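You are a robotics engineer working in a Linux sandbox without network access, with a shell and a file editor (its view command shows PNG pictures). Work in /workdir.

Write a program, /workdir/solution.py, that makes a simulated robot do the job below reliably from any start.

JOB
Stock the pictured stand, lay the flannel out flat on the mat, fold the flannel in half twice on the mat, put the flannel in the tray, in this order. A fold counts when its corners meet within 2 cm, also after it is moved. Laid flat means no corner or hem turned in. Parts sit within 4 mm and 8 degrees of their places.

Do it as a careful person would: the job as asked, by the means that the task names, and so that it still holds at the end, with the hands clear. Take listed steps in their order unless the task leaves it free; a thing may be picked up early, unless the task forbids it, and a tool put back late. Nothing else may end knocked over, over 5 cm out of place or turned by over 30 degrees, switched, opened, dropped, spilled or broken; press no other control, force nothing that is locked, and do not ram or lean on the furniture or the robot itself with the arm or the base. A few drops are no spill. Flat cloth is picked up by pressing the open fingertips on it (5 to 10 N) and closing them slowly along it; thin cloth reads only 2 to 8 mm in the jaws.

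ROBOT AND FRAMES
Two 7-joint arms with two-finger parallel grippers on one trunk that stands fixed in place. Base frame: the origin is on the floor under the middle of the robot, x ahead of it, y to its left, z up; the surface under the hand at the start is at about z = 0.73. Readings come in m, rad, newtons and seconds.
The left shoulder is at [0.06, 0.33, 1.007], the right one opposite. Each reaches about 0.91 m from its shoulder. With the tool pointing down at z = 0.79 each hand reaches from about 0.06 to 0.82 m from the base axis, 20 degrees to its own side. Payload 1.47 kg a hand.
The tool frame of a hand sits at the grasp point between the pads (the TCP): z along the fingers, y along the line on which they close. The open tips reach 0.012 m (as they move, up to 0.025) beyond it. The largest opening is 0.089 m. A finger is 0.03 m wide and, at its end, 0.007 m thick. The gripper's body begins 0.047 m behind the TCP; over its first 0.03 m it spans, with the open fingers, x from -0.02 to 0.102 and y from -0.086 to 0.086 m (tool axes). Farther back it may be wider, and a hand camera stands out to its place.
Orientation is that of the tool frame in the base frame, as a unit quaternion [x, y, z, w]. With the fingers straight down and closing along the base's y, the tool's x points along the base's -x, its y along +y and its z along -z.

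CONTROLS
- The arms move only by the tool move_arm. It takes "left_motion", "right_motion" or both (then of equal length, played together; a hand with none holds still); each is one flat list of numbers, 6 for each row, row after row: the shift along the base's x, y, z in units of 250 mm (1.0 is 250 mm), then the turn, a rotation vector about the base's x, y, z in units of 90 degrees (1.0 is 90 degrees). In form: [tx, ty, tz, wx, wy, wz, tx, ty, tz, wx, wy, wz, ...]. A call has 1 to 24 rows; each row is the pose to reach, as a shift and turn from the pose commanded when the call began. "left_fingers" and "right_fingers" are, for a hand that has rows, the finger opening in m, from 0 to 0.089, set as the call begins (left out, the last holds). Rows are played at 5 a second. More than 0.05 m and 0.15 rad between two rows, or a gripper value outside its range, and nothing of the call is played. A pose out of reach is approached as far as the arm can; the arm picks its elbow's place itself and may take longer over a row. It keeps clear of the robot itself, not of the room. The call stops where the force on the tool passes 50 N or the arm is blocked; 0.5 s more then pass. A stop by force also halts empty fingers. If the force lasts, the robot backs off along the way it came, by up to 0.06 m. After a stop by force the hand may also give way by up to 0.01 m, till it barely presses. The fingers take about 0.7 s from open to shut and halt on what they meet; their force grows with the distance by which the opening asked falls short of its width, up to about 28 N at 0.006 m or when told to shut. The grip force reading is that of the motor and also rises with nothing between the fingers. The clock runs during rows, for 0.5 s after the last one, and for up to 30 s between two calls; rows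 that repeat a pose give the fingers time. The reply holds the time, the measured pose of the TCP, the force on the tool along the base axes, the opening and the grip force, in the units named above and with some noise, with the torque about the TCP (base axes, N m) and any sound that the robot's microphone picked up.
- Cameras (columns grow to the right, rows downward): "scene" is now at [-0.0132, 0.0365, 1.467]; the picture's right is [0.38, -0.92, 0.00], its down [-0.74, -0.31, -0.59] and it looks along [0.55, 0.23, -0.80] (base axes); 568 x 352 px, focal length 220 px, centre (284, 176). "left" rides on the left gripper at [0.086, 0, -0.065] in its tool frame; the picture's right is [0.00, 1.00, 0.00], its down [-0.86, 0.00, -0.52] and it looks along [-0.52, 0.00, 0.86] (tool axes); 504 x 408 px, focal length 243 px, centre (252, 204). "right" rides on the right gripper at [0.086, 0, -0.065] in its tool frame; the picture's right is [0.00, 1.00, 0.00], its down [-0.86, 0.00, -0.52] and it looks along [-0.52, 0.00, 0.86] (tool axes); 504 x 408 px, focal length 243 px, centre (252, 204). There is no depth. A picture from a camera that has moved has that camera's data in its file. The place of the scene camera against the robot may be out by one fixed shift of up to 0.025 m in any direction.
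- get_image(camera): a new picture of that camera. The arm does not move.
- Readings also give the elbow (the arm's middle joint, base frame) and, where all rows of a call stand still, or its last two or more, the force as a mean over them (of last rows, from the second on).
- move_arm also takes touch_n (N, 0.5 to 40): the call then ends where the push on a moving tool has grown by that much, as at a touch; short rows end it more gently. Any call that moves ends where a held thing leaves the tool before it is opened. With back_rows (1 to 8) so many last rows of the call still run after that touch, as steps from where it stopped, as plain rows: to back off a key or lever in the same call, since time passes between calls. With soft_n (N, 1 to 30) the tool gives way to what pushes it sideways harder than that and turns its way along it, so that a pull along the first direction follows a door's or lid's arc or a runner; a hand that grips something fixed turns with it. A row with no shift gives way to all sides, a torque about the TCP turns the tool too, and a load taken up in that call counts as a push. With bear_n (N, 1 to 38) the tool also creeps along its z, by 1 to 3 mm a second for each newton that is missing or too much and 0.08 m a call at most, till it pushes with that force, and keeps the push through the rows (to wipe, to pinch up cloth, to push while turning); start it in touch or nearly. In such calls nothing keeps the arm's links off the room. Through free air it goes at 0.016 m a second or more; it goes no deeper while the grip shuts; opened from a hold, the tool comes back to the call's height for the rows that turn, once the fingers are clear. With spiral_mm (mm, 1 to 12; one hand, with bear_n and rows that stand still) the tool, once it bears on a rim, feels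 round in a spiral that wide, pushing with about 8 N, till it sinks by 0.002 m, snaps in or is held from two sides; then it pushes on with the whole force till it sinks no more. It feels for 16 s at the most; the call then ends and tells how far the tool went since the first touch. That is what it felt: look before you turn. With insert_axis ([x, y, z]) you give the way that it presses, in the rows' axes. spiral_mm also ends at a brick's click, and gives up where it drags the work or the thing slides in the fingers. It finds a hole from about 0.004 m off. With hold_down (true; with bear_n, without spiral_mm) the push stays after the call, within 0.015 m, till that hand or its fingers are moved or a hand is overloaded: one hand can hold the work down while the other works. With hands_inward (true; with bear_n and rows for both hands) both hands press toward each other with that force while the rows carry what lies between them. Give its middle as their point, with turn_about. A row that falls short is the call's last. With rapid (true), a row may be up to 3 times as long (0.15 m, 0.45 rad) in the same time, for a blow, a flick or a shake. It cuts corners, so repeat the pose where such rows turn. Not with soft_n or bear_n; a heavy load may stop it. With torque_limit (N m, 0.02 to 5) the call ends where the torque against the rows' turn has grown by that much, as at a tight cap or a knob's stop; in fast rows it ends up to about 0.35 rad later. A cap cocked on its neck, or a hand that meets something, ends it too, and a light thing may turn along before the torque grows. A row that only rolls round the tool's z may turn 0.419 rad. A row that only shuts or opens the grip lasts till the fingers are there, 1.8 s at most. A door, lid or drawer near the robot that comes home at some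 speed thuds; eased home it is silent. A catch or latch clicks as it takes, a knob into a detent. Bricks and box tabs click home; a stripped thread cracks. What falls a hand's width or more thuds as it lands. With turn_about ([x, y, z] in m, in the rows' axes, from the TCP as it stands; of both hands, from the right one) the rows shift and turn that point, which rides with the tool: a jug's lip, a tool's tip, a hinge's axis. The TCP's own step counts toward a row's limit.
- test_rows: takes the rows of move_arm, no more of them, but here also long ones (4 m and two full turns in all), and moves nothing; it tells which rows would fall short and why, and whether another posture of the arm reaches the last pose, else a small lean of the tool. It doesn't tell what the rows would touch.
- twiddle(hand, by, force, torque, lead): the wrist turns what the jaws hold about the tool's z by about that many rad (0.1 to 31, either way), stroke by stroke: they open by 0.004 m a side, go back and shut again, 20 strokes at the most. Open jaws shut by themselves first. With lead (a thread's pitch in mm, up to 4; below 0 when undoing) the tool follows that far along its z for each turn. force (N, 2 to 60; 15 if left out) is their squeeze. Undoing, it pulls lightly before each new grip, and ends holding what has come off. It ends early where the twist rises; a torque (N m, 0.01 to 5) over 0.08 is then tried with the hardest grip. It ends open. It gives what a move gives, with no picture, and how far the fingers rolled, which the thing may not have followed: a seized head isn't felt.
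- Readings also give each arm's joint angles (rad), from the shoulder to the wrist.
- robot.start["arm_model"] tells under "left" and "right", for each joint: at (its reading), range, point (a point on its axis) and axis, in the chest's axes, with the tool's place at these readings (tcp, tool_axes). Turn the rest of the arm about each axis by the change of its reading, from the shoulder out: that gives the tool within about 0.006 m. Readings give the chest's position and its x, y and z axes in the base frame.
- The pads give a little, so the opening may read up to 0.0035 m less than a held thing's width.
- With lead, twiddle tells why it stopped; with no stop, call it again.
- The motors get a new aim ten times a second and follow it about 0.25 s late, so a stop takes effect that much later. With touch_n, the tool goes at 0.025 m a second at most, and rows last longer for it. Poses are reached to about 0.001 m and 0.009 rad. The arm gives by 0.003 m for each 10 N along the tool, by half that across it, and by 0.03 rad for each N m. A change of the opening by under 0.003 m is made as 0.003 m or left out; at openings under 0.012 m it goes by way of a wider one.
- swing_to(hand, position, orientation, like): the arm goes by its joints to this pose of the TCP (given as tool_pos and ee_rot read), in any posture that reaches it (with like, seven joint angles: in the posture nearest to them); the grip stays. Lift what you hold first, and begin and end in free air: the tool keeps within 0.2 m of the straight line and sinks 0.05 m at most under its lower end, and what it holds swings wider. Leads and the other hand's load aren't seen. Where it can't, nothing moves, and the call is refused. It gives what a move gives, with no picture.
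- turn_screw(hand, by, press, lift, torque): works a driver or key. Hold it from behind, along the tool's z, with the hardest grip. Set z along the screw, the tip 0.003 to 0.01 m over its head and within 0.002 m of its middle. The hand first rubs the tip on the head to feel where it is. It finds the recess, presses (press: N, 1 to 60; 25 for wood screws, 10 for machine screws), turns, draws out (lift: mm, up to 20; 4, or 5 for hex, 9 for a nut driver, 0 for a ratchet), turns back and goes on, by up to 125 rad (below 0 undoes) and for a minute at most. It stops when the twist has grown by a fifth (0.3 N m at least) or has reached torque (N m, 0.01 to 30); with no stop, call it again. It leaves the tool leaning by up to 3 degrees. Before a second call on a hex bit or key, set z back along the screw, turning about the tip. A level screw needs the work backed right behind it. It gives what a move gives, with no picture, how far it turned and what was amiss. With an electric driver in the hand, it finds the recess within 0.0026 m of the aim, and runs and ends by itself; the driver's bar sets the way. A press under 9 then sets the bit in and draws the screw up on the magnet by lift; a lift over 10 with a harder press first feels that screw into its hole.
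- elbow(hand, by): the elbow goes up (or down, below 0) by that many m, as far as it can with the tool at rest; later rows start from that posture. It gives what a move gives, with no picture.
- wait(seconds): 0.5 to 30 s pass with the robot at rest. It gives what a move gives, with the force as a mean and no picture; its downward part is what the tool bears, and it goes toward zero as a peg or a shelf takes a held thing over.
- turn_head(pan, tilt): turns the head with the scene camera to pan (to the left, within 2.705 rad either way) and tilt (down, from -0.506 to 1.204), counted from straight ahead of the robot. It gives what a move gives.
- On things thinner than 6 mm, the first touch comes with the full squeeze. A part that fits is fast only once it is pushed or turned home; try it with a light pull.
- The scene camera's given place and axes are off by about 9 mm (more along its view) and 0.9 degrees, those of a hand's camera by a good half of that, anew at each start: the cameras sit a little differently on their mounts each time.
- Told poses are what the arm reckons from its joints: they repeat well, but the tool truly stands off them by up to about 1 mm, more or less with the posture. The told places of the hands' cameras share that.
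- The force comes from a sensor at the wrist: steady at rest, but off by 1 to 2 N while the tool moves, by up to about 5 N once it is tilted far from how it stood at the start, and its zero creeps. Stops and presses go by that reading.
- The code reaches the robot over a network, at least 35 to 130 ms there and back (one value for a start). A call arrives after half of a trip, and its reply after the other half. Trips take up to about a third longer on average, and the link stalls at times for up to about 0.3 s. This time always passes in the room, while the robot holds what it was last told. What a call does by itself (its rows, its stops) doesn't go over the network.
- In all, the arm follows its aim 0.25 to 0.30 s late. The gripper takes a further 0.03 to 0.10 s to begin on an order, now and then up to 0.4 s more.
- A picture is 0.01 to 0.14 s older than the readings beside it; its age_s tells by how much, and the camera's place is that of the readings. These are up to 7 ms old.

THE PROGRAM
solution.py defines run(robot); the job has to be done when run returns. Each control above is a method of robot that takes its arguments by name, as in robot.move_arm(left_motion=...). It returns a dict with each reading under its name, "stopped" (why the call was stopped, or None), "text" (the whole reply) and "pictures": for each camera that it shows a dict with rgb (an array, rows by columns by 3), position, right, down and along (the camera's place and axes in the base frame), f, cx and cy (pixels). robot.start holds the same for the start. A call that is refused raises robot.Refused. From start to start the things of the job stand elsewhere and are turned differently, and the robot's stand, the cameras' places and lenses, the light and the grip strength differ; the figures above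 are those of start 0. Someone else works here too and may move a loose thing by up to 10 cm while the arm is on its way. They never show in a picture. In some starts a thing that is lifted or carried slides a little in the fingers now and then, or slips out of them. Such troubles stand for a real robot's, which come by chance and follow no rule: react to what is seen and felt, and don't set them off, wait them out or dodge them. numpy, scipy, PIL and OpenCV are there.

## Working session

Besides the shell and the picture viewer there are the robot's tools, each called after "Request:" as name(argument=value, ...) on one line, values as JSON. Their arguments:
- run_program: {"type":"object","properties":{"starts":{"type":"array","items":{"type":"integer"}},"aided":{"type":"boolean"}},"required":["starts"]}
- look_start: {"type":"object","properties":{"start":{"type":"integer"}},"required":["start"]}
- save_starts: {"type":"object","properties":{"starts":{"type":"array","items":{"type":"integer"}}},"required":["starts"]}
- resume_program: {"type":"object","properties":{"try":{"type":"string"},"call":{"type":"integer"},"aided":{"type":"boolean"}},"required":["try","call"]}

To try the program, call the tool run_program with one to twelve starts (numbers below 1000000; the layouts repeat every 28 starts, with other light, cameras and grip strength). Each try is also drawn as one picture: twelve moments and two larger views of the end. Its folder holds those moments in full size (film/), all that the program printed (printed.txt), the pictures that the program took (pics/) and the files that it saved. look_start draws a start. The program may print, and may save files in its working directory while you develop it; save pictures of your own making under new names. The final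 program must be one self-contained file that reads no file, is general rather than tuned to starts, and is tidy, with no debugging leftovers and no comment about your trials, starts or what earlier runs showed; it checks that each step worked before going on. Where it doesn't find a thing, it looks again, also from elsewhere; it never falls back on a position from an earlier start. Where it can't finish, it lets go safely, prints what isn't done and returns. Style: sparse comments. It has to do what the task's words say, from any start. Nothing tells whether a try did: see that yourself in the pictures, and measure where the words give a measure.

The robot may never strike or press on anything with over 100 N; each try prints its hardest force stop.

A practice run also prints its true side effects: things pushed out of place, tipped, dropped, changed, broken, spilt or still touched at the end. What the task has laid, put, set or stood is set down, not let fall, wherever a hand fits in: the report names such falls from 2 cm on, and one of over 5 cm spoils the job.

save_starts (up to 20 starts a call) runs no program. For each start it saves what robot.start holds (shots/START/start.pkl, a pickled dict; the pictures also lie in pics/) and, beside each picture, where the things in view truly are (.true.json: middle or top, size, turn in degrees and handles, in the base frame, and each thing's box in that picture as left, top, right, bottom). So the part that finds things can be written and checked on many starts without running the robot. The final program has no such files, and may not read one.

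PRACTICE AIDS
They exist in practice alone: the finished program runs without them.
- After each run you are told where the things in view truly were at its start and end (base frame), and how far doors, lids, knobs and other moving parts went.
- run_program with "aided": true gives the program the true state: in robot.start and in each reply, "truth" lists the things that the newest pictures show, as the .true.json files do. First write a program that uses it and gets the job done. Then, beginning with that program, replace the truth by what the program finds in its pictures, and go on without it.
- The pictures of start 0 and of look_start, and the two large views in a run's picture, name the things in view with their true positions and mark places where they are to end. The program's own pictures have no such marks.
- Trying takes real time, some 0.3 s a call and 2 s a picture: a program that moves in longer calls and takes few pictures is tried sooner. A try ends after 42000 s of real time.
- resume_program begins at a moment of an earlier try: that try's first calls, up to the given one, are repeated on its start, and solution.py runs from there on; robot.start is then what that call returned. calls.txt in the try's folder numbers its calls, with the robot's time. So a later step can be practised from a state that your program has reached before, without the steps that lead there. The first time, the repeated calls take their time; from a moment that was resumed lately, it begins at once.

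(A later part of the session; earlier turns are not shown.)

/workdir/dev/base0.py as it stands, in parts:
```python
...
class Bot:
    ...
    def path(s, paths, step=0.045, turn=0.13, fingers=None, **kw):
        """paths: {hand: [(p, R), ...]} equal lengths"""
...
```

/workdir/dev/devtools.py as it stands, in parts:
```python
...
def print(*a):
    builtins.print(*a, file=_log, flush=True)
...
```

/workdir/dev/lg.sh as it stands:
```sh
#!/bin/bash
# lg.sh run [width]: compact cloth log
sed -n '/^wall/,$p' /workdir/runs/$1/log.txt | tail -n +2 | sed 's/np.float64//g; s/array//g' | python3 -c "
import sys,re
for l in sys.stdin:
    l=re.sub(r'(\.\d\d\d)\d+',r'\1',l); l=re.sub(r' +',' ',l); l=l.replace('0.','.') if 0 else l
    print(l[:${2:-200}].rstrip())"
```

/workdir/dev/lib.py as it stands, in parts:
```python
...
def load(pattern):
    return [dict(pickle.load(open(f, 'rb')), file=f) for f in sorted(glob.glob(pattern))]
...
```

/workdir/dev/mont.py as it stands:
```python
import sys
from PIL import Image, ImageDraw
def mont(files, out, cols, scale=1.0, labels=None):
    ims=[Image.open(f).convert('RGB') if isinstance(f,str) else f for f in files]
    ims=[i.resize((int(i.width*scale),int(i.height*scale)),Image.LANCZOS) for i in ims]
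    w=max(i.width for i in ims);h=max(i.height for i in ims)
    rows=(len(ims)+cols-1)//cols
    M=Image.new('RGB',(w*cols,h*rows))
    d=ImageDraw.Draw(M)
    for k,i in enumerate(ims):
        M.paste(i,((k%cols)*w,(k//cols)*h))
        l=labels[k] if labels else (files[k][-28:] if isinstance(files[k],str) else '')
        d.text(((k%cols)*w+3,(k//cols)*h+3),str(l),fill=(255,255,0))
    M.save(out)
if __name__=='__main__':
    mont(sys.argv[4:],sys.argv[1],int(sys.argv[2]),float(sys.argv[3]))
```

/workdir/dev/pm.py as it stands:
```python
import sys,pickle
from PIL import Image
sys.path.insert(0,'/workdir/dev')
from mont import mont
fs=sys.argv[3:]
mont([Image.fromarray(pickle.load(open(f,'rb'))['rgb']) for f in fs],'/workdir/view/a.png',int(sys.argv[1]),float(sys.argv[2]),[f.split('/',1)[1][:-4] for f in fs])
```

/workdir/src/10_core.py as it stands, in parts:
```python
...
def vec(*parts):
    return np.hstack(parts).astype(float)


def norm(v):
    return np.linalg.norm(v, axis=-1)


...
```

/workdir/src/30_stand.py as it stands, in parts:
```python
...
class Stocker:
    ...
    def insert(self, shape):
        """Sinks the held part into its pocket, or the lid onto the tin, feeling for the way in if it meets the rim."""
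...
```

```bash
cd /workdir && cat runs/010_start89/printed.txt | tail -40; ls runs/010_start89/film; sed -n 1,200p runs/010_start60/trace.txt | sed -n 22,45p | cut -c1-330
```

```text
00_0s.png
01_12s.png
02_41s.png
03_56s.png
04_70s.png
05_88s.png
06_100s.png
07_121s.png
08_135s.png
09_154s.png
10_186s.png
11_197s.png
22 view_of<spread<run get_image left 
23 can_play<travel<park test_rows  ['every row is in reach']
24 travel<park<take_hem move_arm t=49.5 {} | l [0.3598, 0.5002, 0.9501] F[-0.09, 0.72, -0.19] g0.0888/0.1 J[-0.8, -0.4, 0.3, 2.5, 0.1, 1.1, 0.5] 
25 can_play<travel<approach test_rows  ['every row is in reach']
26 travel<approach<take_hem move_arm t=53.3 {'right_fingers': 0.028} | r [0.3797, 0.2411, 0.8273] F[0.2, 0.82, -0.09] g0.0276/0.0 J[1.1, 0.8, -0.0, 1.3, 0.0, 1.1, 0.4] 
27 approach<take_hem<spread get_image right 
28 pinch<take_hem<spread move_arm t=55.0 {'right_fingers': 0.036} | r [0.3803, 0.2458, 0.7699] F[0.09, 0.14, -0.41] g0.0355/0.1 J[1.1, 0.9, -0.0, 1.3, 0.0, 1.0, 0.4] 
29 pinch<take_hem<spread move_arm t=56.9 {'touch_n': 3} | r [0.3808, 0.2466, 0.7596] F[0.1, -0.1, 1.3] g0.0355/0.3 J[1.1, 0.9, -0.0, 1.3, 0.0, 0.9, 0.4] ["stopped in row 7 (right hand): the force on the tool changed by as much as was asked; the commanded pose now lies on the row's line, as far along as the tool got"]
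30 pinch<take_hem<spread move_arm t=57.7 {'bear_n': 6} | r [0.3805, 0.2465, 0.7592] F[0.5, 0.4, 2.5] g0.0355/0.2 J[1.1, 0.9, -0.0, 1.3, 0.0, 0.9, 0.4] 
31 pinch<take_hem<spread move_arm t=58.7 {'right_fingers': 0.027999999999999997, 'bear_n': 6} | r [0.3818, 0.2459, 0.7593] F[0.5, -1.2, 4.6] g0.0281/0.7 J[1.1, 0.9, -0.0, 1.3, 0.0, 0.9, 0.4] 
32 pinch<take_hem<spread move_arm t=59.7 {'right_fingers': 0.02, 'bear_n': 6} | r [0.3815, 0.246, 0.7597] F[0.8, -0.4, 4.4] g0.0204/0.5 J[1.1, 0.9, -0.0, 1.3, 0.0, 0.9, 0.4] 
33 pinch<take_hem<spread move_arm t=61.1 {'right_fingers': 0.012, 'bear_n': 6} | r [0.3813, 0.246, 0.7593] F[0.4, -0.7, 5.1] g0.0091/0.4 J[1.1, 0.9, -0.0, 1.3, 0.0, 0.9, 0.4] 
34 pinch<take_hem<spread move_arm t=66.9 {'right_fingers': 0.0} | r [0.3819, 0.246, 0.7583] F[0.67, -0.88, 5.0] g0.0/0.8 J[1.1, 0.9, -0.0, 1.3, 0.0, 0.9, 0.4] 
35 pinch<take_hem<spread move_arm t=68.1 {} | r [0.379, 0.2452, 0.7607] F[-0.1, 0.3, -0.1] g0.0/0.3 J[1.1, 0.9, -0.0, 1.3, 0.0, 0.9, 0.4] 
36 pinch<take_hem<spread move_arm t=69.5 {'right_fingers': 0.036} | r [0.38, 0.2457, 0.7982] F[0.5, -0.1, -0.2] g0.036/0.0 J[1.1, 0.8, -0.0, 1.3, 0.0, 1.0, 0.4] 
37 can_play<travel<park test_rows  ['every row is in reach']
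38 travel<park<spread move_arm t=72.9 {} | r [0.3295, -0.1697, 0.9503] F[-0.25, -0.33, 0.04] g0.036/0.0 J[0.7, -0.5, -0.2, 2.6, -0.1, 1.1, -1.3] 
39 can_play<travel<view_of test_rows  ['every row is in reach']
40 travel<view_of<spread move_arm t=76.0 {'left_fingers': 0.089} | l [0.5005, 0.2103, 1.071] F[0.24, -0.22, 0.27] g0.0888/0.1 J[-0.8, -0.1, 1.1, 1.8, -0.1, 1.5, 1.9] 
41 view_of<spread<run get_image left 
42 can_play<travel<park test_rows  ['every row is in reach']
43 travel<park<take_hem move_arm t=80.1 {} | l [0.3592, 0.4998, 0.9494] F[-0.14, 0.54, -0.16] g0.0888/0.1 J[-0.8, -0.4, 0.3, 2.5, 0.1, 1.1, 0.5] 
44 can_play<travel<approach test_rows  ['every row is in reach']
45 travel<approach<take_hem move_arm t=84.2 {'right_fingers': 0.028} | r [0.3627, 0.2508, 0.8271] F[0.08, 0.32, -0.39] g0.0281/0.0 J[1.1, 0.8, 0.0, 1.3, -0.0, 1.1, 0.6] 
```

```bash
cd /workdir && python3 - <<'E'
import sys; sys.path.insert(0,'dev')
from lib import *
for r in sorted(glob.glob('runs/010_*')):
    best=np.zeros(6)
    for p in load(r+'/p*.pkl'):
        t=p['truth'].get('flannel')
        if t:
            c=np.array(t['own_corners']); d=vec(norm(np.roll(c,-1,0)-c),norm(c[:2]-c[2:])); best=np.maximum(best,d)
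    print(r,best)
E
python3 dev/pm.py 4 0.78 runs/010_start89/p0{51,52,54,55,87,88}*.pkl runs/010_start89/p114*.pkl runs/010_start30/p*dbgover.pkl runs/010_start118/p*dbgover.pkl
```

```text
runs/010_start0 [0.3183 0.3176 0.2871 0.3154 0.429  0.4257]
runs/010_start118 [0.2942 0.3323 0.3361 0.32   0.4682 0.4131]
runs/010_start147 [0.3208 0.3095 0.3167 0.3259 0.4481 0.4121]
runs/010_start183 [0.3299 0.3358 0.2499 0.3011 0.4393 0.3975]
runs/010_start222 [0.3111 0.3237 0.3363 0.324  0.4613 0.4458]
runs/010_start256 [0.07   0.1648 0.1946 0.2044 0.2281 0.1975]
runs/010_start260 [0.0636 0.1695 0.201  0.204  0.2263 0.1985]
runs/010_start263 [0.0756 0.1648 0.1851 0.166  0.23   0.1659]
runs/010_start265 [0.0872 0.1472 0.1917 0.1803 0.219  0.1903]
runs/010_start30 [0.2963 0.3281 0.3241 0.3331 0.4544 0.4229]
runs/010_start60 [0.2723 0.323  0.2937 0.2941 0.4296 0.4067]
runs/010_start89 [0.3127 0.3343 0.3253 0.3326 0.4713 0.4426]
```

View /workdir/view/a.png

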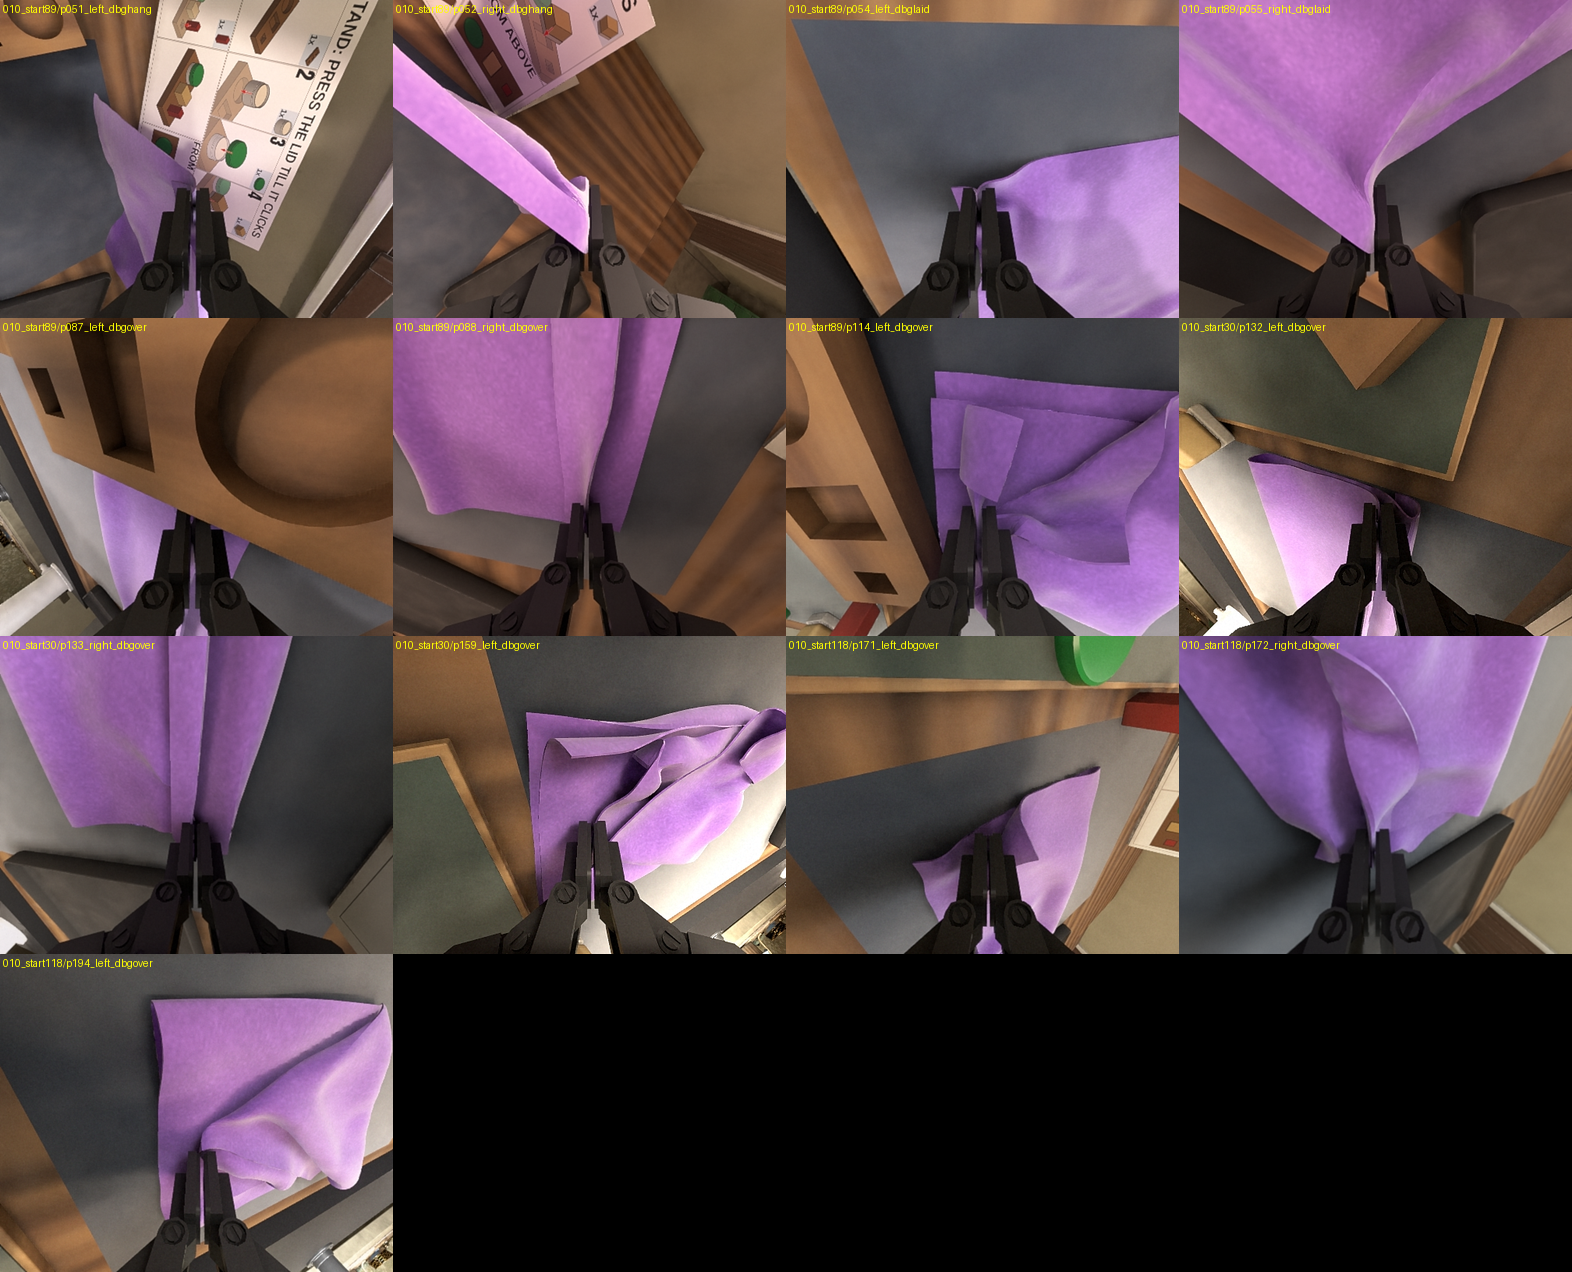

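```bash
cd /workdir && dev/lg.sh 010_start30 230 | tail -12; dev/lg.sh 010_start118 230 | tail -14; grep -n "fingers': 0.0}" runs/010_start{60,147,89}/trace.txt | cut -c1-200 | head -24; sed -n 60,68p runs/010_start89/calls.txt | cut -c1-200
```

```text
fold plan [((0.151), 'left', ([0.302, 0.384 , 0.757]), -1.509, ([-0.449, -0.027])), ((0.310), 'right', ([0.304, 0.086, 0.757]), -1.559, ([-0.3 , -0.003]))]
pinch left [0.755 3.2 0.756 5. 0.756 7.9 0.756 8.3 0.755 7.09 ] 0.002
pinch right [0.755 3.5 0.756 6.8 0.756 5.3 0.756 6.7 0.756 6.68 ] 0.002
over open 0.44 top 0.757 own 548,75,13 543,89,1 563,415,1 556,408,13 [([0.556, 0.398, 0.742]), ([0.547, 0.089, 0.742])] [0.002, 0.002]
!! 135 ['release', 'fold'] ['right hand out of reach, approached as far as the arm can: row 4 (row 4: the arm is stretched; short by 0.012 m and 0.0 rad)']
!! 137 ['travel', 'park'] ['right hand out of reach, approached as far as the arm can: row 2 (row 2: the arm is stretched; short by 0.031 m and 0.0 rad)']
outline 0.556 [0.137 0.340 0.143 0.340] open 0.44 top 0.759 own 568,78,25 546,88,1 565,412,1 581,401,28
fold plan [((0.198), 'left', ([0.503, 0.081, 0.757]), -3.200, ([-0.026, -0.449]))]
pinch left [0.757 3.1 0.757 4.6 0.757 5.7 0.757 5.3 0.756 6.27 ] 0.001
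over open 0.28 top 0.767 own 577,339,13 552,261,24 568,410,1 586,397,31 [([0.522 , 0.383, 0.742])] [0.001]
outline 0.346 [0.140 0.214 0.144 0.183] open 0.28 top 0.767 own 578,340,13 552,260,24 568,410,1 586,397,31
DONE 271.1
hang open 0.11 top 1.041 own 623,368,295 630,94,272 627,53,1 641,354,13 [([0.621, 0.344, 1.029]), ([0.621, 0.084, 1.029])] [0.002, 0.002]
laid open 0.92 top 0.752 own 310,369,3 328,98,1 613,30,1 605,366,4 [([0.311, 0.343, 0.738]), ([0.310, 0.085, 0.738])] [0.002, 0.002]
outline 1.195 [0.305 0.338 0.312 0.308] open 0.95 top 0.75 own 289,368,3 331,98,1 613,30,1 605,366,4
fold plan [((0.000), 'left', ([0.583, 0.352, 0.757]), -1.576, ([ 0.6 , -0.003])), ((0.014), 'right', ([0.591, 0.044, 0.757]), -1.674, ([ 0.596, -0.062]))]
pinch left [0.756 3.9 0.756 5.5 0.757 5.5 0.757 5. 0.756 5. ] 0.002
pinch right [0.756 3.1 0.756 5.7 0.756 5.8 0.756 5.1 0.756 5.19 ] 0.002
over open 0.5 top 0.766 own 284,359,1 342,91,1 360,71,7 349,352,36 [([0.327, 0.354, 0.742 ]), ([0.343, 0.070, 0.742 ])] [0.001, 0.002]
!! 174 ['release', 'fold'] ["left hand out of reach, approached as far as the arm can: row 1 (row 1: the arm would meet the robot's body; short by 0.007 m and 0.0 rad)"]
outline 0.641 [0.135 0.339 0.179 0.300] open 0.51 top 0.759 own 275,360,1 329,93,1 343,65,14 315,375,4
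fold plan [((0.197), 'left', ([0.368, 0.047, 0.757]), -3.141, ([ 0. , -0.45]))]
pinch left [0.757 4.6 0.757 5.5 0.758 6.2 0.757 5.7 0.757 7.02 ] 0.002
over open 0.33 top 0.766 own 276,354,1 260,179,1 371,256,3 316,367,4 [([0.368, 0.342, 0.741])] [0.002]
outline 0.422 [0.169 0.179 0.184 0.216] open 0.33 top 0.765 own 276,354,1 260,179,1 371,256,3 316,368,4
DONE 358.0
runs/010_start60/trace.txt:34:34 pinch<take_hem<spread move_arm t=66.9 {'right_fingers': 0.0} | r [0.3819, 0.246, 0.7583] F[0.67, -0.88, 5.0] g0.0/0.8 J[1.1, 0.9, -0.0, 1.3, 0.0, 0.9, 0.4] 
runs/010_start60/trace.txt:53:53 pinch<take_hem<spread move_arm t=97.4 {'right_fingers': 0.0} | r [0.3633, 0.2511, 0.7579] F[0.62, -1.27, 4.02] g0.0012/0.7 J[1.1, 0.9, 0.0, 1.3, -0.0, 0.9, 0.7] 
runs/010_start60/trace.txt:72:72 pinch<take_hem<spread move_arm t=125.3 {'right_fingers': 0.0} | r [0.357, 0.2674, 0.7572] F[0.43, -0.81, 4.78] g0.0/22.5 J[1.0, 0.9, 0.1, 1.3, -0.1, 0.9, 0.9] 
runs/010_start60/trace.txt:91:91 pinch<take_hem<spread move_arm t=153.6 {'right_fingers': 0.0} | r [0.3553, 0.285, 0.7574] F[-0.13, -1.06, 5.02] g0.0/22.8 J[1.0, 1.0, 0.1, 1.1, -0.1, 1.0, 1.0] 
runs/010_start60/trace.txt:110:110 pinch<take_hem<spread move_arm t=185.8 {'right_fingers': 0.0} | r [0.354, 0.2987, 0.7569] F[0.21, -0.17, 5.05] g0.0036/6.1 J[1.0, 1.1, 0.2, 1.0, -0.2, 1.1, 1.1] 
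runs/010_start60/trace.txt:122:122 pinch<take_hem<spread move_arm t=205.2 {'left_fingers': 0.0} | l [0.5583, 0.333, 0.7565] F[0.38, 0.13, 4.45] g0.0024/4.5 J[-0.4, 0.5, 0.4, 2.1, -0.3, 0.6, 1.2] 
runs/010_start60/trace.txt:153:153 pinch<take_hem<spread move_arm t=254.6 {'right_fingers': 0.0} | r [0.3484, 0.147, 0.7565] F[0.58, -0.17, 6.1] g0.0036/8.6 J[0.8, 0.6, 0.3, 1.9, -0.3, 0.7, -0.4] 
runs/010_start60/trace.txt:165:165 pinch<take_hem<spread move_arm t=273.2 {'left_fingers': 0.0} | l [0.362, 0.4135, 0.7565] F[-0.59, -0.03, 5.98] g0.0036/4.4 J[-0.8, -0.0, 0.6, 2.8, 0.0, 0.3, 1.5] 
runs/010_start147/trace.txt:34:34 pinch<take_hem<spread move_arm t=54.5 {'right_fingers': 0.0} | r [0.3826, 0.2881, 0.7572] F[-0.08, 0.12, 4.71] g0.0/23.1 J[1.1, 1.1, 0.0, 1.0, -0.0, 1.1, 0.7] 
runs/010_start147/trace.txt:53:53 pinch<take_hem<spread move_arm t=81.4 {'right_fingers': 0.0} | r [0.3732, 0.3045, 0.7572] F[0.06, -0.7, 4.84] g0.0/21.1 J[1.1, 1.1, 0.1, 0.9, -0.1, 1.1, 0.8] 
runs/010_start147/trace.txt:73:73 pinch<take_hem<spread move_arm t=118.9 {'right_fingers': 0.0} | r [0.5515, 0.1767, 0.7581] F[0.92, 0.7, 5.96] g0.0029/7.6 J[0.8, 1.1, -0.0, 0.9, 0.0, 1.1, 1.5] 
runs/010_start147/trace.txt:85:85 pinch<take_hem<spread move_arm t=137.6 {'left_fingers': 0.0} | l [0.3683, 0.315, 0.7563] F[0.49, -0.46, 5.1] g0.0041/9.9 J[-0.5, -0.0, 0.5, 2.8, 0.0, 0.3, 1.9] 
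runs/010_start147/trace.txt:120:120 pinch<take_hem<spread move_arm t=194.8 {'right_fingers': 0.0} | r [0.2956, 0.1456, 0.7559] F[0.07, 1.5, 5.98] g0.0032/7.5 J[0.9, 0.5, 0.3, 2.0, -0.3, 0.6, 1.6] 
runs/010_start147/trace.txt:132:132 pinch<take_hem<spread move_arm t=213.0 {'left_fingers': 0.0} | l [0.5457, 0.2796, 0.7562] F[-0.02, -0.71, 4.66] g0.0029/6.9 J[-0.2, 0.4, 0.2, 2.2, -0.2, 0.6, 1.1] 
runs/010_start147/trace.txt:164:164 pinch<take_hem<spread move_arm t=260.8 {'right_fingers': 0.0} | r [0.2998, 0.1817, 0.7592] F[-0.35, -0.07, 5.42] g0.0081/17.2 J[1.2, 0.6, -0.1, 1.8, 0.1, 0.7, 2.7] 
runs/010_start147/trace.txt:176:176 pinch<take_hem<spread move_arm t=283.2 {'left_fingers': 0.0} | l [0.3007, 0.427, 0.7562] F[-0.77, -0.14, 5.24] g0.0029/9.6 J[-0.5, -0.2, 0.1, 3.0, 0.1, 0.3, 1.0] 
runs/010_start147/trace.txt:209:209 pinch<take_hem<spread move_arm t=339.5 {'right_fingers': 0.0} | r [0.2842, 0.1443, 0.7579] F[0.98, 0.81, 5.09] g0.0023/4.5 J[0.8, 0.5, 0.3, 2.0, -0.3, 0.6, 2.4] 
runs/010_start147/trace.txt:221:221 pinch<take_hem<spread move_arm t=357.3 {'left_fingers': 0.0} | l [0.2911, 0.4039, 0.7564] F[-0.69, -0.01, 4.74] g0.0029/3.9 J[-0.5, -0.2, 0.3, 3.0, 0.2, 0.3, 1.1] 
runs/010_start89/trace.txt:34:34 pinch<take_hem<spread move_arm t=64.3 {'right_fingers': 0.0} | r [0.3385, 0.2155, 0.7552] F[0.26, -2.67, 5.52] g0.0019/5.6 J[1.1, 0.7, 0.0, 1.6, -0.0, 0.8, 1.1] 
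runs/010_start89/trace.txt:46:46 pinch<take_hem<spread move_arm t=83.5 {'left_fingers': 0.0} | l [0.5233, 0.2828, 0.7565] F[0.65, 0.17, 5.63] g0.0035/8.9 J[-0.5, 0.4, 0.5, 2.2, -0.4, 0.6, 1.5] 
runs/010_start89/trace.txt:74:74 pinch<fold<first_fold move_arm t=126.8 {'left_fingers': 0.0} | l [0.2983, 0.3247, 0.7566] F[-0.09, 0.52, 6.95] g0.0026/26.7 J[0.5, -0.3, -0.7, 3.0, -0.5, 0.4, 2.1] 
runs/010_start89/trace.txt:84:84 pinch<fold<first_fold move_arm t=144.7 {'right_fingers': 0.0} | r [0.3211, 0.0352, 0.7568] F[0.48, 0.06, 5.0] g0.0029/7.2 J[1.0, 0.3, -0.0, 2.3, 0.0, 0.5, -0.7] 
runs/010_start89/trace.txt:111:111 pinch<fold<second_fold move_arm t=180.7 {'left_fingers': 0.0} | l [0.5263, 0.0679, 0.7563] F[0.33, 1.15, 5.7] g0.0035/27.1 J[0.8, 0.6, -0.3, 2.0, 0.3, 0.6, 0.4] 
60 108.4 s test_rows
61 112.0 s move_arm
62 112.1 s get_image
63 112.3 s test_rows
64 113.9 s move_arm
65 114.0 s get_image
66 114.4 s test_rows
67 117.8 s move_arm
68 119.2 s move_arm
```

```bash
cd /workdir && python3 dev/pm.py 4 0.78 runs/010_start60/p*approach.pkl runs/010_start147/p0[0-6]*approach.pkl; ls runs/010_start60/p*approach.pkl; dev/lg.sh 010_start60 150 | head -30
```

```text
runs/010_start60/p027_right_approach.pkl
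runs/010_start60/p046_right_approach.pkl
runs/010_start60/p065_right_approach.pkl
runs/010_start60/p084_right_approach.pkl
runs/010_start60/p103_right_approach.pkl
runs/010_start60/p115_left_approach.pkl
runs/010_start60/p146_right_approach.pkl
runs/010_start60/p158_left_approach.pkl
outline 0.349 [0.154 0.123 0.227 0.147] open 0.27 top 0.792 own 355,250,1 403,199,1 561,151,1 536,344,2
spot (([0.475 , 0.285]), (-5.551e-17))
choose 2.627 [('right', ([0.379, 0.241, 0.757]), -2.471, (-1.570), (1.562)), ('left', ([0.545, 0.322, 0.757]), -2.086, (-1.570), (1.795))]
near right [0.417 4.026] 0.263
pinch right [0.759 2.5 0.759 4.6 0.759 4.4 0.759 5.1 0.758 5. ] 0.0
outline 0.370 [0.168 0.125 0.238 0.140] open 0.29 top 0.791 own 342,261,1 394,211,1 560,151,1 536,344,2
spot (([0.475 , 0.285]), (-5.551e-17))
choose 2.616 [('right', ([0.362, 0.250, 0.757]), -2.680, (-1.570), (1.694)), ('left', ([0.545, 0.323 , 0.757]), -2.082, (-1.570), (1.771))]
near right [0.252 0.025] -0.023
pinch right [0.758 2.8 0.758 3.8 0.758 4.7 0.758 4.2 0.757 4.02 ] 0.0
outline 0.377 [0.167 0.134 0.242 0.150] open 0.3 top 0.791 own 338,280,1 389,219,1 560,151,1 536,344,2
spot (([0.475 , 0.285]), (-5.551e-17))
choose 2.572 [('right', ([0.355, 0.266, 0.757]), -2.848, (-1.570), (1.657)), ('left', ([0.545, 0.322, 0.757]), -2.098, (-1.570), (1.759))]
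near right [0.846 0.215] -0.038
pinch right [0.757 2.8 0.757 5.7 0.757 6.5 0.757 6. 0.757 4.78 ] 0.0
outline 0.386 [0.171 0.134 0.244 0.153 ] open 0.3 top 0.793 own 338,298,1 384,235,1 560,151,1 537,345,2
spot (([0.475 , 0.285]), (-5.551e-17))
choose 2.777 [('right', ([0.355 , 0.283, 0.757]), -2.905, (-1.570), (1.717)), ('left', ([0.545, 0.323, 0.757]), -2.107, (-1.570), (1.786))]
near right [0.304 0.286] -0.022
pinch right [0.757 2.7 0.757 4.2 0.758 5.7 0.758 5.5 0.757 5.02 ] 0.0
outline 0.392 [0.173 0.136 0.249 0.155] open 0.31 top 0.794 own 337,312,1 379,246,1 560,151,1 538,346,2
spot (([0.475 , 0.285]), (-5.551e-17))
choose 2.772 [('right', ([0.352, 0.297, 0.757]), -2.994, (-1.570), (1.718)), ('left', ([0.546, 0.324, 0.757]), -2.153, (-1.570), (1.781))]
near right [0.878 0.226 ] -0.047
pinch right [0.756 2.9 0.757 5.3 0.757 7.1 0.757 5.2 0.756 5.05 ] 0.003
near left [10.502 8.538] -0.013
pinch left [0.756 3.8 0.756 7.1 0.757 5.4 0.756 6.5 0.756 4.45 ] 0.002
stretched 0.205 0.270 [-0.1 -1.3 0.1] [ 0.1 1.5 -0.3] 0.002 0.003
hang open 0.14 top 1.042 own 669,137,293 681,138,42 634,425,1 650,427,285 [([0.665, 0.419, 1.030]), ([0.665, 0.151, 1.030])] [0.002, 0.003]
laid open 0.75 top 0.756 own 354,138,1 587,115,10 621,432,1 339,423,1 [([0.354, 0.419, 0.738]), ([0.355, 0.151, 0.738 ])] [0.001, 0.003]
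```

View /workdir/view/a.png

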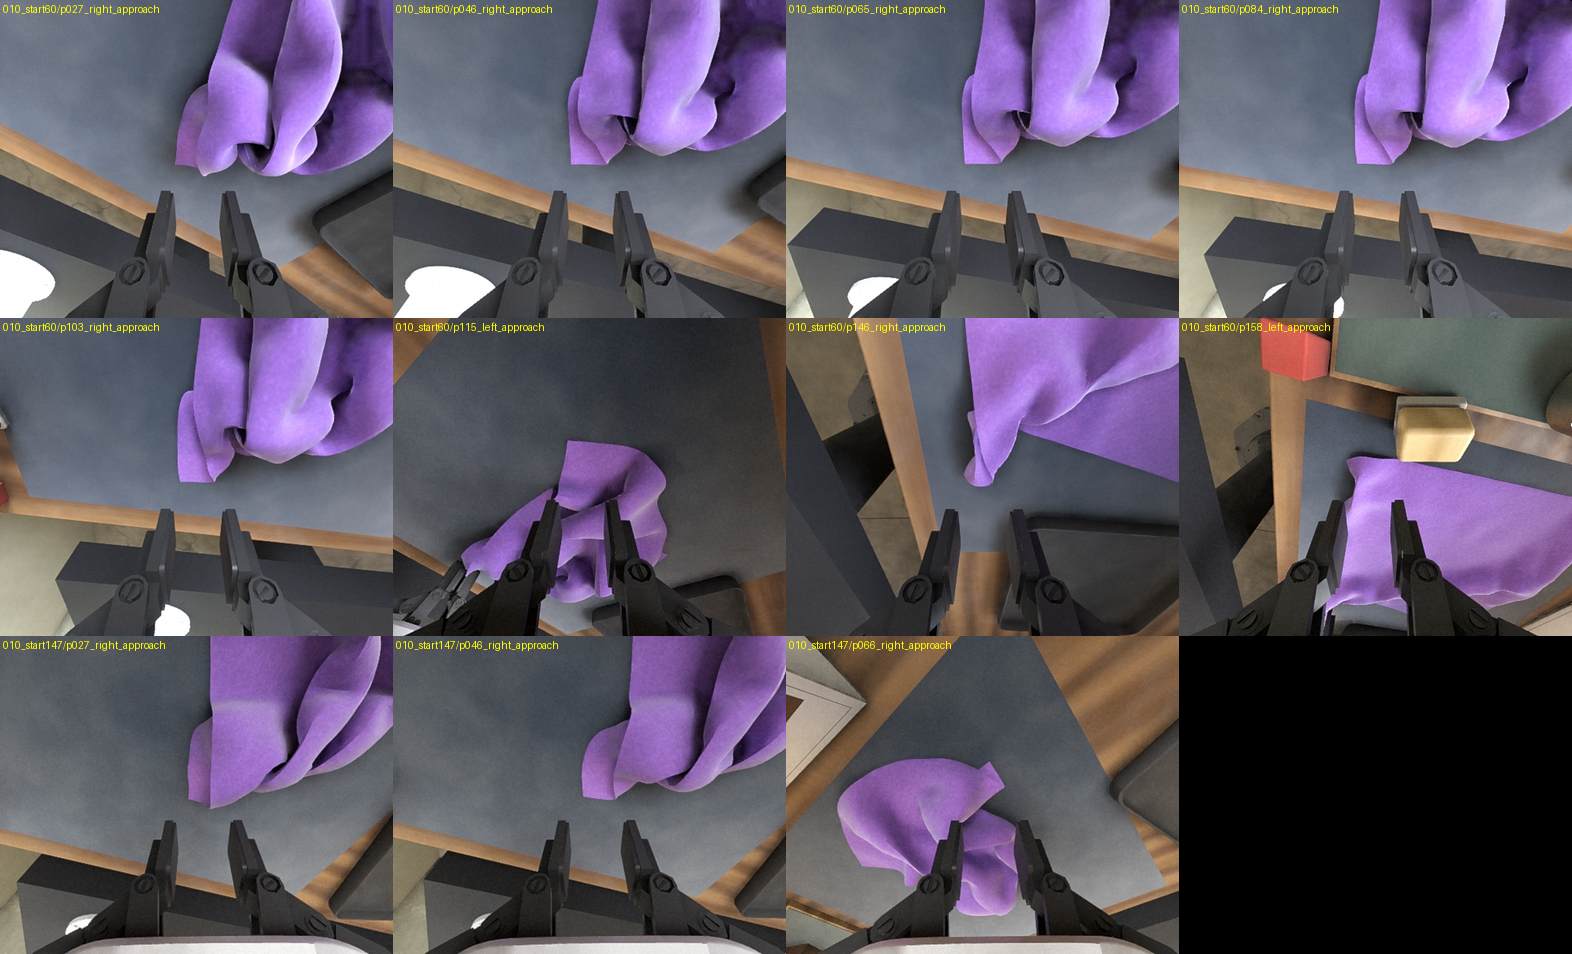

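```bash
cd /workdir && python3 - <<'E'
import sys; sys.path.insert(0,'dev')
from lib import *
for p in load('runs/010_start89/p*.pkl')[8:]:
    s=p['state']; print(p['file'][-26:], s['left_moment'], s['right_moment'], s['left_wrist_force'], s.get('left_mean force'))
print(s.keys())
E
sed -n '/^wall/p' runs/010_start89/log.txt; head -12 runs/010_start89/log.txt; sed -n 1,60p src/25_shape.py
```

```text
art89/p015_left_survey.pkl [0.03, 0.03, 0.0] [-0.04, 0.05, 0.01] [0.1, -0.2, 0.3] [0.0, -0.06, 0.49]
rt89/p016_right_survey.pkl [0.03, 0.03, 0.0] [-0.04, 0.05, 0.01] [0.1, -0.2, 0.3] [0.0, -0.06, 0.49]
rt89/p022_left_view_of.pkl [-0.03, 0.0, 0.0] [0.06, 0.0, 0.01] [0.0, 0.2, 0.1] [-0.01, -0.14, 0.42]
89/p027_right_approach.pkl [-0.01, 0.0, 0.0] [0.0, 0.01, 0.01] [0.1, 0.1, 0.0] [0.08, 0.17, 0.33]
t89/p039_left_approach.pkl [-0.04, 0.05, 0.01] [0.05, 0.02, 0.0] [0.3, 0.3, 0.5] [0.61, 0.0, 0.28]
rt89/p051_left_dbghang.pkl [-0.05, 0.09, -0.03] [-0.02, 0.03, 0.02] [0.3, -0.4, 0.3] [0.4, -0.44, 0.6]
t89/p052_right_dbghang.pkl [-0.05, 0.09, -0.03] [-0.02, 0.03, 0.02] [0.3, -0.4, 0.3] [0.4, -0.44, 0.6]
rt89/p054_left_dbglaid.pkl [-0.04, 0.06, 0.0] [0.0, 0.1, 0.02] [0.5, -1.0, 1.0] [0.44, -0.99, 0.86]
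t89/p055_right_dbglaid.pkl [-0.04, 0.06, 0.0] [0.0, 0.1, 0.02] [0.5, -1.0, 1.0] [0.44, -0.99, 0.86]
rt89/p062_left_view_of.pkl [-0.03, 0.03, 0.01] [0.0, 0.05, 0.0] [0.2, 0.2, 0.3] [0.22, -0.06, 0.81]
rt89/p065_left_view_of.pkl [0.01, 0.05, 0.01] [0.02, 0.06, 0.0] [0.4, -0.1, 0.3] [-0.07, 0.11, 0.5]
rt89/p087_left_dbgover.pkl [0.01, -0.02, 0.0] [0.02, 0.07, 0.0] [0.3, -0.3, 0.5] [0.82, -0.59, 0.44]
t89/p088_right_dbgover.pkl [0.01, -0.02, 0.0] [0.02, 0.07, 0.0] [0.3, -0.3, 0.5] [0.82, -0.59, 0.44]
rt89/p099_left_view_of.pkl [-0.06, 0.08, 0.01] [0.05, 0.05, 0.01] [0.5, 0.3, 0.4] [0.19, -0.08, 0.79]
rt89/p102_left_view_of.pkl [-0.01, 0.07, 0.02] [0.05, 0.08, 0.01] [0.5, 0.0, 0.3] [0.55, -0.02, 0.46]
rt89/p114_left_dbgover.pkl [-0.07, 0.12, 0.04] [0.05, 0.09, 0.01] [0.9, -0.3, 2.1] [0.78, -0.16, 1.63]
rt89/p119_left_view_of.pkl [-0.03, 0.11, 0.02] [0.07, 0.08, 0.01] [0.7, 0.2, 0.3] [0.52, -0.13, 0.44]
rt89/p122_left_view_of.pkl [-0.02, 0.1, 0.02] [0.07, 0.05, 0.0] [0.6, 0.0, 0.3] [0.19, 0.42, 0.67]
dict_keys(['stopped', 't', 'left_tool_pos', 'left_ee_rot', 'left_wrist_force', 'left_mean force', 'left_moment', 'left_finger_gap', 'left_finger_force', 'left_joint angles', 'left_elbow', 'right_tool_pos', 'right_ee_rot', 'right_wrist_force', 'right_mean force', 'right_moment', 'right_finger_gap', 'right_finger_force', 'right_joint angles', 'right_elbow', "left joints allow a turn about the tool's z of", 'chest position', 'chest axes', 'head pan, tilt'])
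wall 0.6009041981423654 {'left': array([ 0.0017,  0.0001,  0.0108,  0.0049,  0.0037, -0.0029]), 'right': array([ 0.0025, -0.0015, -0.0033, -0.0029,  0.0011,  0.0107])}
board 0.64 [[-1.   0.8 -0. ] t0.0/0 y-0.2]
mat 0.80 [[0.2 1.2 0. ] t0.0/0 y0.2]
tray 0.58 [[ 0.1  1.3 -0. ] t0.0/0 y-0.3]
leaflet 0.85 [[ 6.3  7.7 -0.5] t0.0/0 y0.1]
stand 0.96 [[-0.5  0.8 -0.3] t0.0/0 y0.2]
tin 0.76 [[-0.9  0.9  0.5] t0.0/0]
lid 0.74 [[0.1 0.5 2.3] t14.1/0]
block 0.80 [[-1.  -0.   1.2] t0.0/0 y-0.3]
rouge 0.89 [[-0.6  0.1 -0.7] t0.0/0 y0.3] 
wall 0.6009041981423654 {'left': array([ 0.0017,  0.0001,  0.0108,  0.0049,  0.0037, -0.0029]), 'right': array([ 0.0025, -0.0015, -0.0033, -0.0029,  0.0011,  0.0107])}
outline 0.354 [0.1539 0.1356 0.2226 0.1461]  open 0.28 top 0.793 own 328,223,10 369,171,1 485,109,1 504,307,1
spot (array([0.4302, 0.1862]), np.float64(-5.551115123125783e-17))
# ---------------------------------------------------------------- rigid things

def line(a, b, face, other_face, rounding=0.0, spacing=0.003):
    """Samples of an edge; each row holds a point, the tangent, the normals of the two faces and the rounding."""
    a, b = np.asarray(a, float), np.asarray(b, float)
    count = max(2, round(norm(b - a) / spacing))
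    return np.array([vec(a + (b - a) * (k + 0.5) / count, unit(b - a), face, other_face, rounding) for k in range(count)])


def ring(z, radius, cap, wall=1.0, x=0.0):
    return np.array([vec(vec(x, 0) + radius * heading(a), z, left_of(heading(a)), 0, cap * UP, wall * heading(a), 0, 0)
                     for a in np.arange(0, 2 * PI, 0.003 / radius)])


def frame(z, size, cap, wall=1.0, x=0.0, **options):
    corners = np.array([[1, 1], [-1, 1], [-1, -1], [1, -1]]) * np.asarray(size) / 2 + [x, 0]
    return np.vstack([line(vec(a, z), vec(b, z), cap * UP, vec(wall * left_of(unit(a - b)), 0), **options)
                      for a, b in zip(corners, np.roll(corners, -1, 0))])


def posts(low, high, size, **options):
    return np.vstack([line(vec(corner * size / 2, low), vec(corner * size / 2, high), (corner[0], 0, 0), (0, corner[1], 0), **options)
                      for corner in grid((-1, 1), (-1, 1))])


class Shape:
    """A box, disc or tent with the edges that pictures show of it; berth is the room that a hand leaves it."""

    def __init__(self, name, form, size, berth, *edges):
        self.name, self.form, self.size, self.berth, self.edges = name, form, np.array(size), berth, np.vstack(edges)


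POCKET_X = {"tin": -0.056, "block": 0.009, "rouge": 0.0675}
POCKET_DEPTH = 0.014
STAND = Shape("stand", "box", (0.19, 0.08, 0.022), 0.0015,
              frame(0.011, (0.19, 0.08), 1, spacing=0.005), ring(0.011, 0.0265, 1, 0, POCKET_X["tin"]),
              frame(0.011, (0.0355, 0.0515), 1, 0, POCKET_X["block"]), frame(0.011, (0.0235, 0.0235), 1, 0, POCKET_X["rouge"]))
TIN = Shape("tin", "disc", (0.052, 0.052, 0.032), 0.003,
            ring(0.016, 0.0245, 1), ring(0.011, 0.023, 0, -1), ring(0.0083, 0.026, 0), ring(-0.0157, 0.0255, -1))
LID = Shape("lid", "disc", (0.055, 0.055, 0.011), 0.003, ring(0.0056, 0.0255, 1), ring(-0.0055, 0.027, -1))
BLOCK = Shape("block", "box", (0.034, 0.05, 0.038), 0.003,
              frame(0.0137, (0.0245, 0.0407), 1, rounding=0.004), posts(-0.008, 0.0137, (0.0245, 0.0407), rounding=0.004),
              frame(-0.019, (0.034, 0.0497), -1), frame(-0.011, (0.032, 0.05), 0))
ROUGE = Shape("rouge", "box", (0.022, 0.022, 0.055), 0.003,
              frame(0.027, (0.0213, 0.0213), 1), frame(-0.027, (0.0213, 0.0213), -1), posts(-0.027, 0.027, (0.0213, 0.0213)))
BOARD = Shape("board", "box", (0.33, 0.21, 0.01), 0.001, frame(0.005, (0.33, 0.21), 1, spacing=0.005))
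MAT = Shape("mat", "box", (0.41, 0.44, 0.0), 0.0, frame(0, (0.41, 0.44), 1, spacing=0.005))
TRAY = Shape("tray", "box", (0.235, 0.235, 0.022), 0.003, frame(0.011, (0.235, 0.235), 1, spacing=0.005))
LEAFLET = Shape("leaflet", "tent", (0.193, 0.42, 0.265), 0.012, frame(-0.1325, (0.193, 0.42), 1))
PARTS = (TIN, LID, BLOCK, ROUGE)


class Thing:
    """A shape with the place of its middle and its turn; score is the share of its edges that the pictures showed."""

    def __init__(self, shape, p, rot, score=0.0):
        self.shape, self.p, self.rot, self.score = shape, np.array(p, float), rot, score

    @property
    def axis(self):
```

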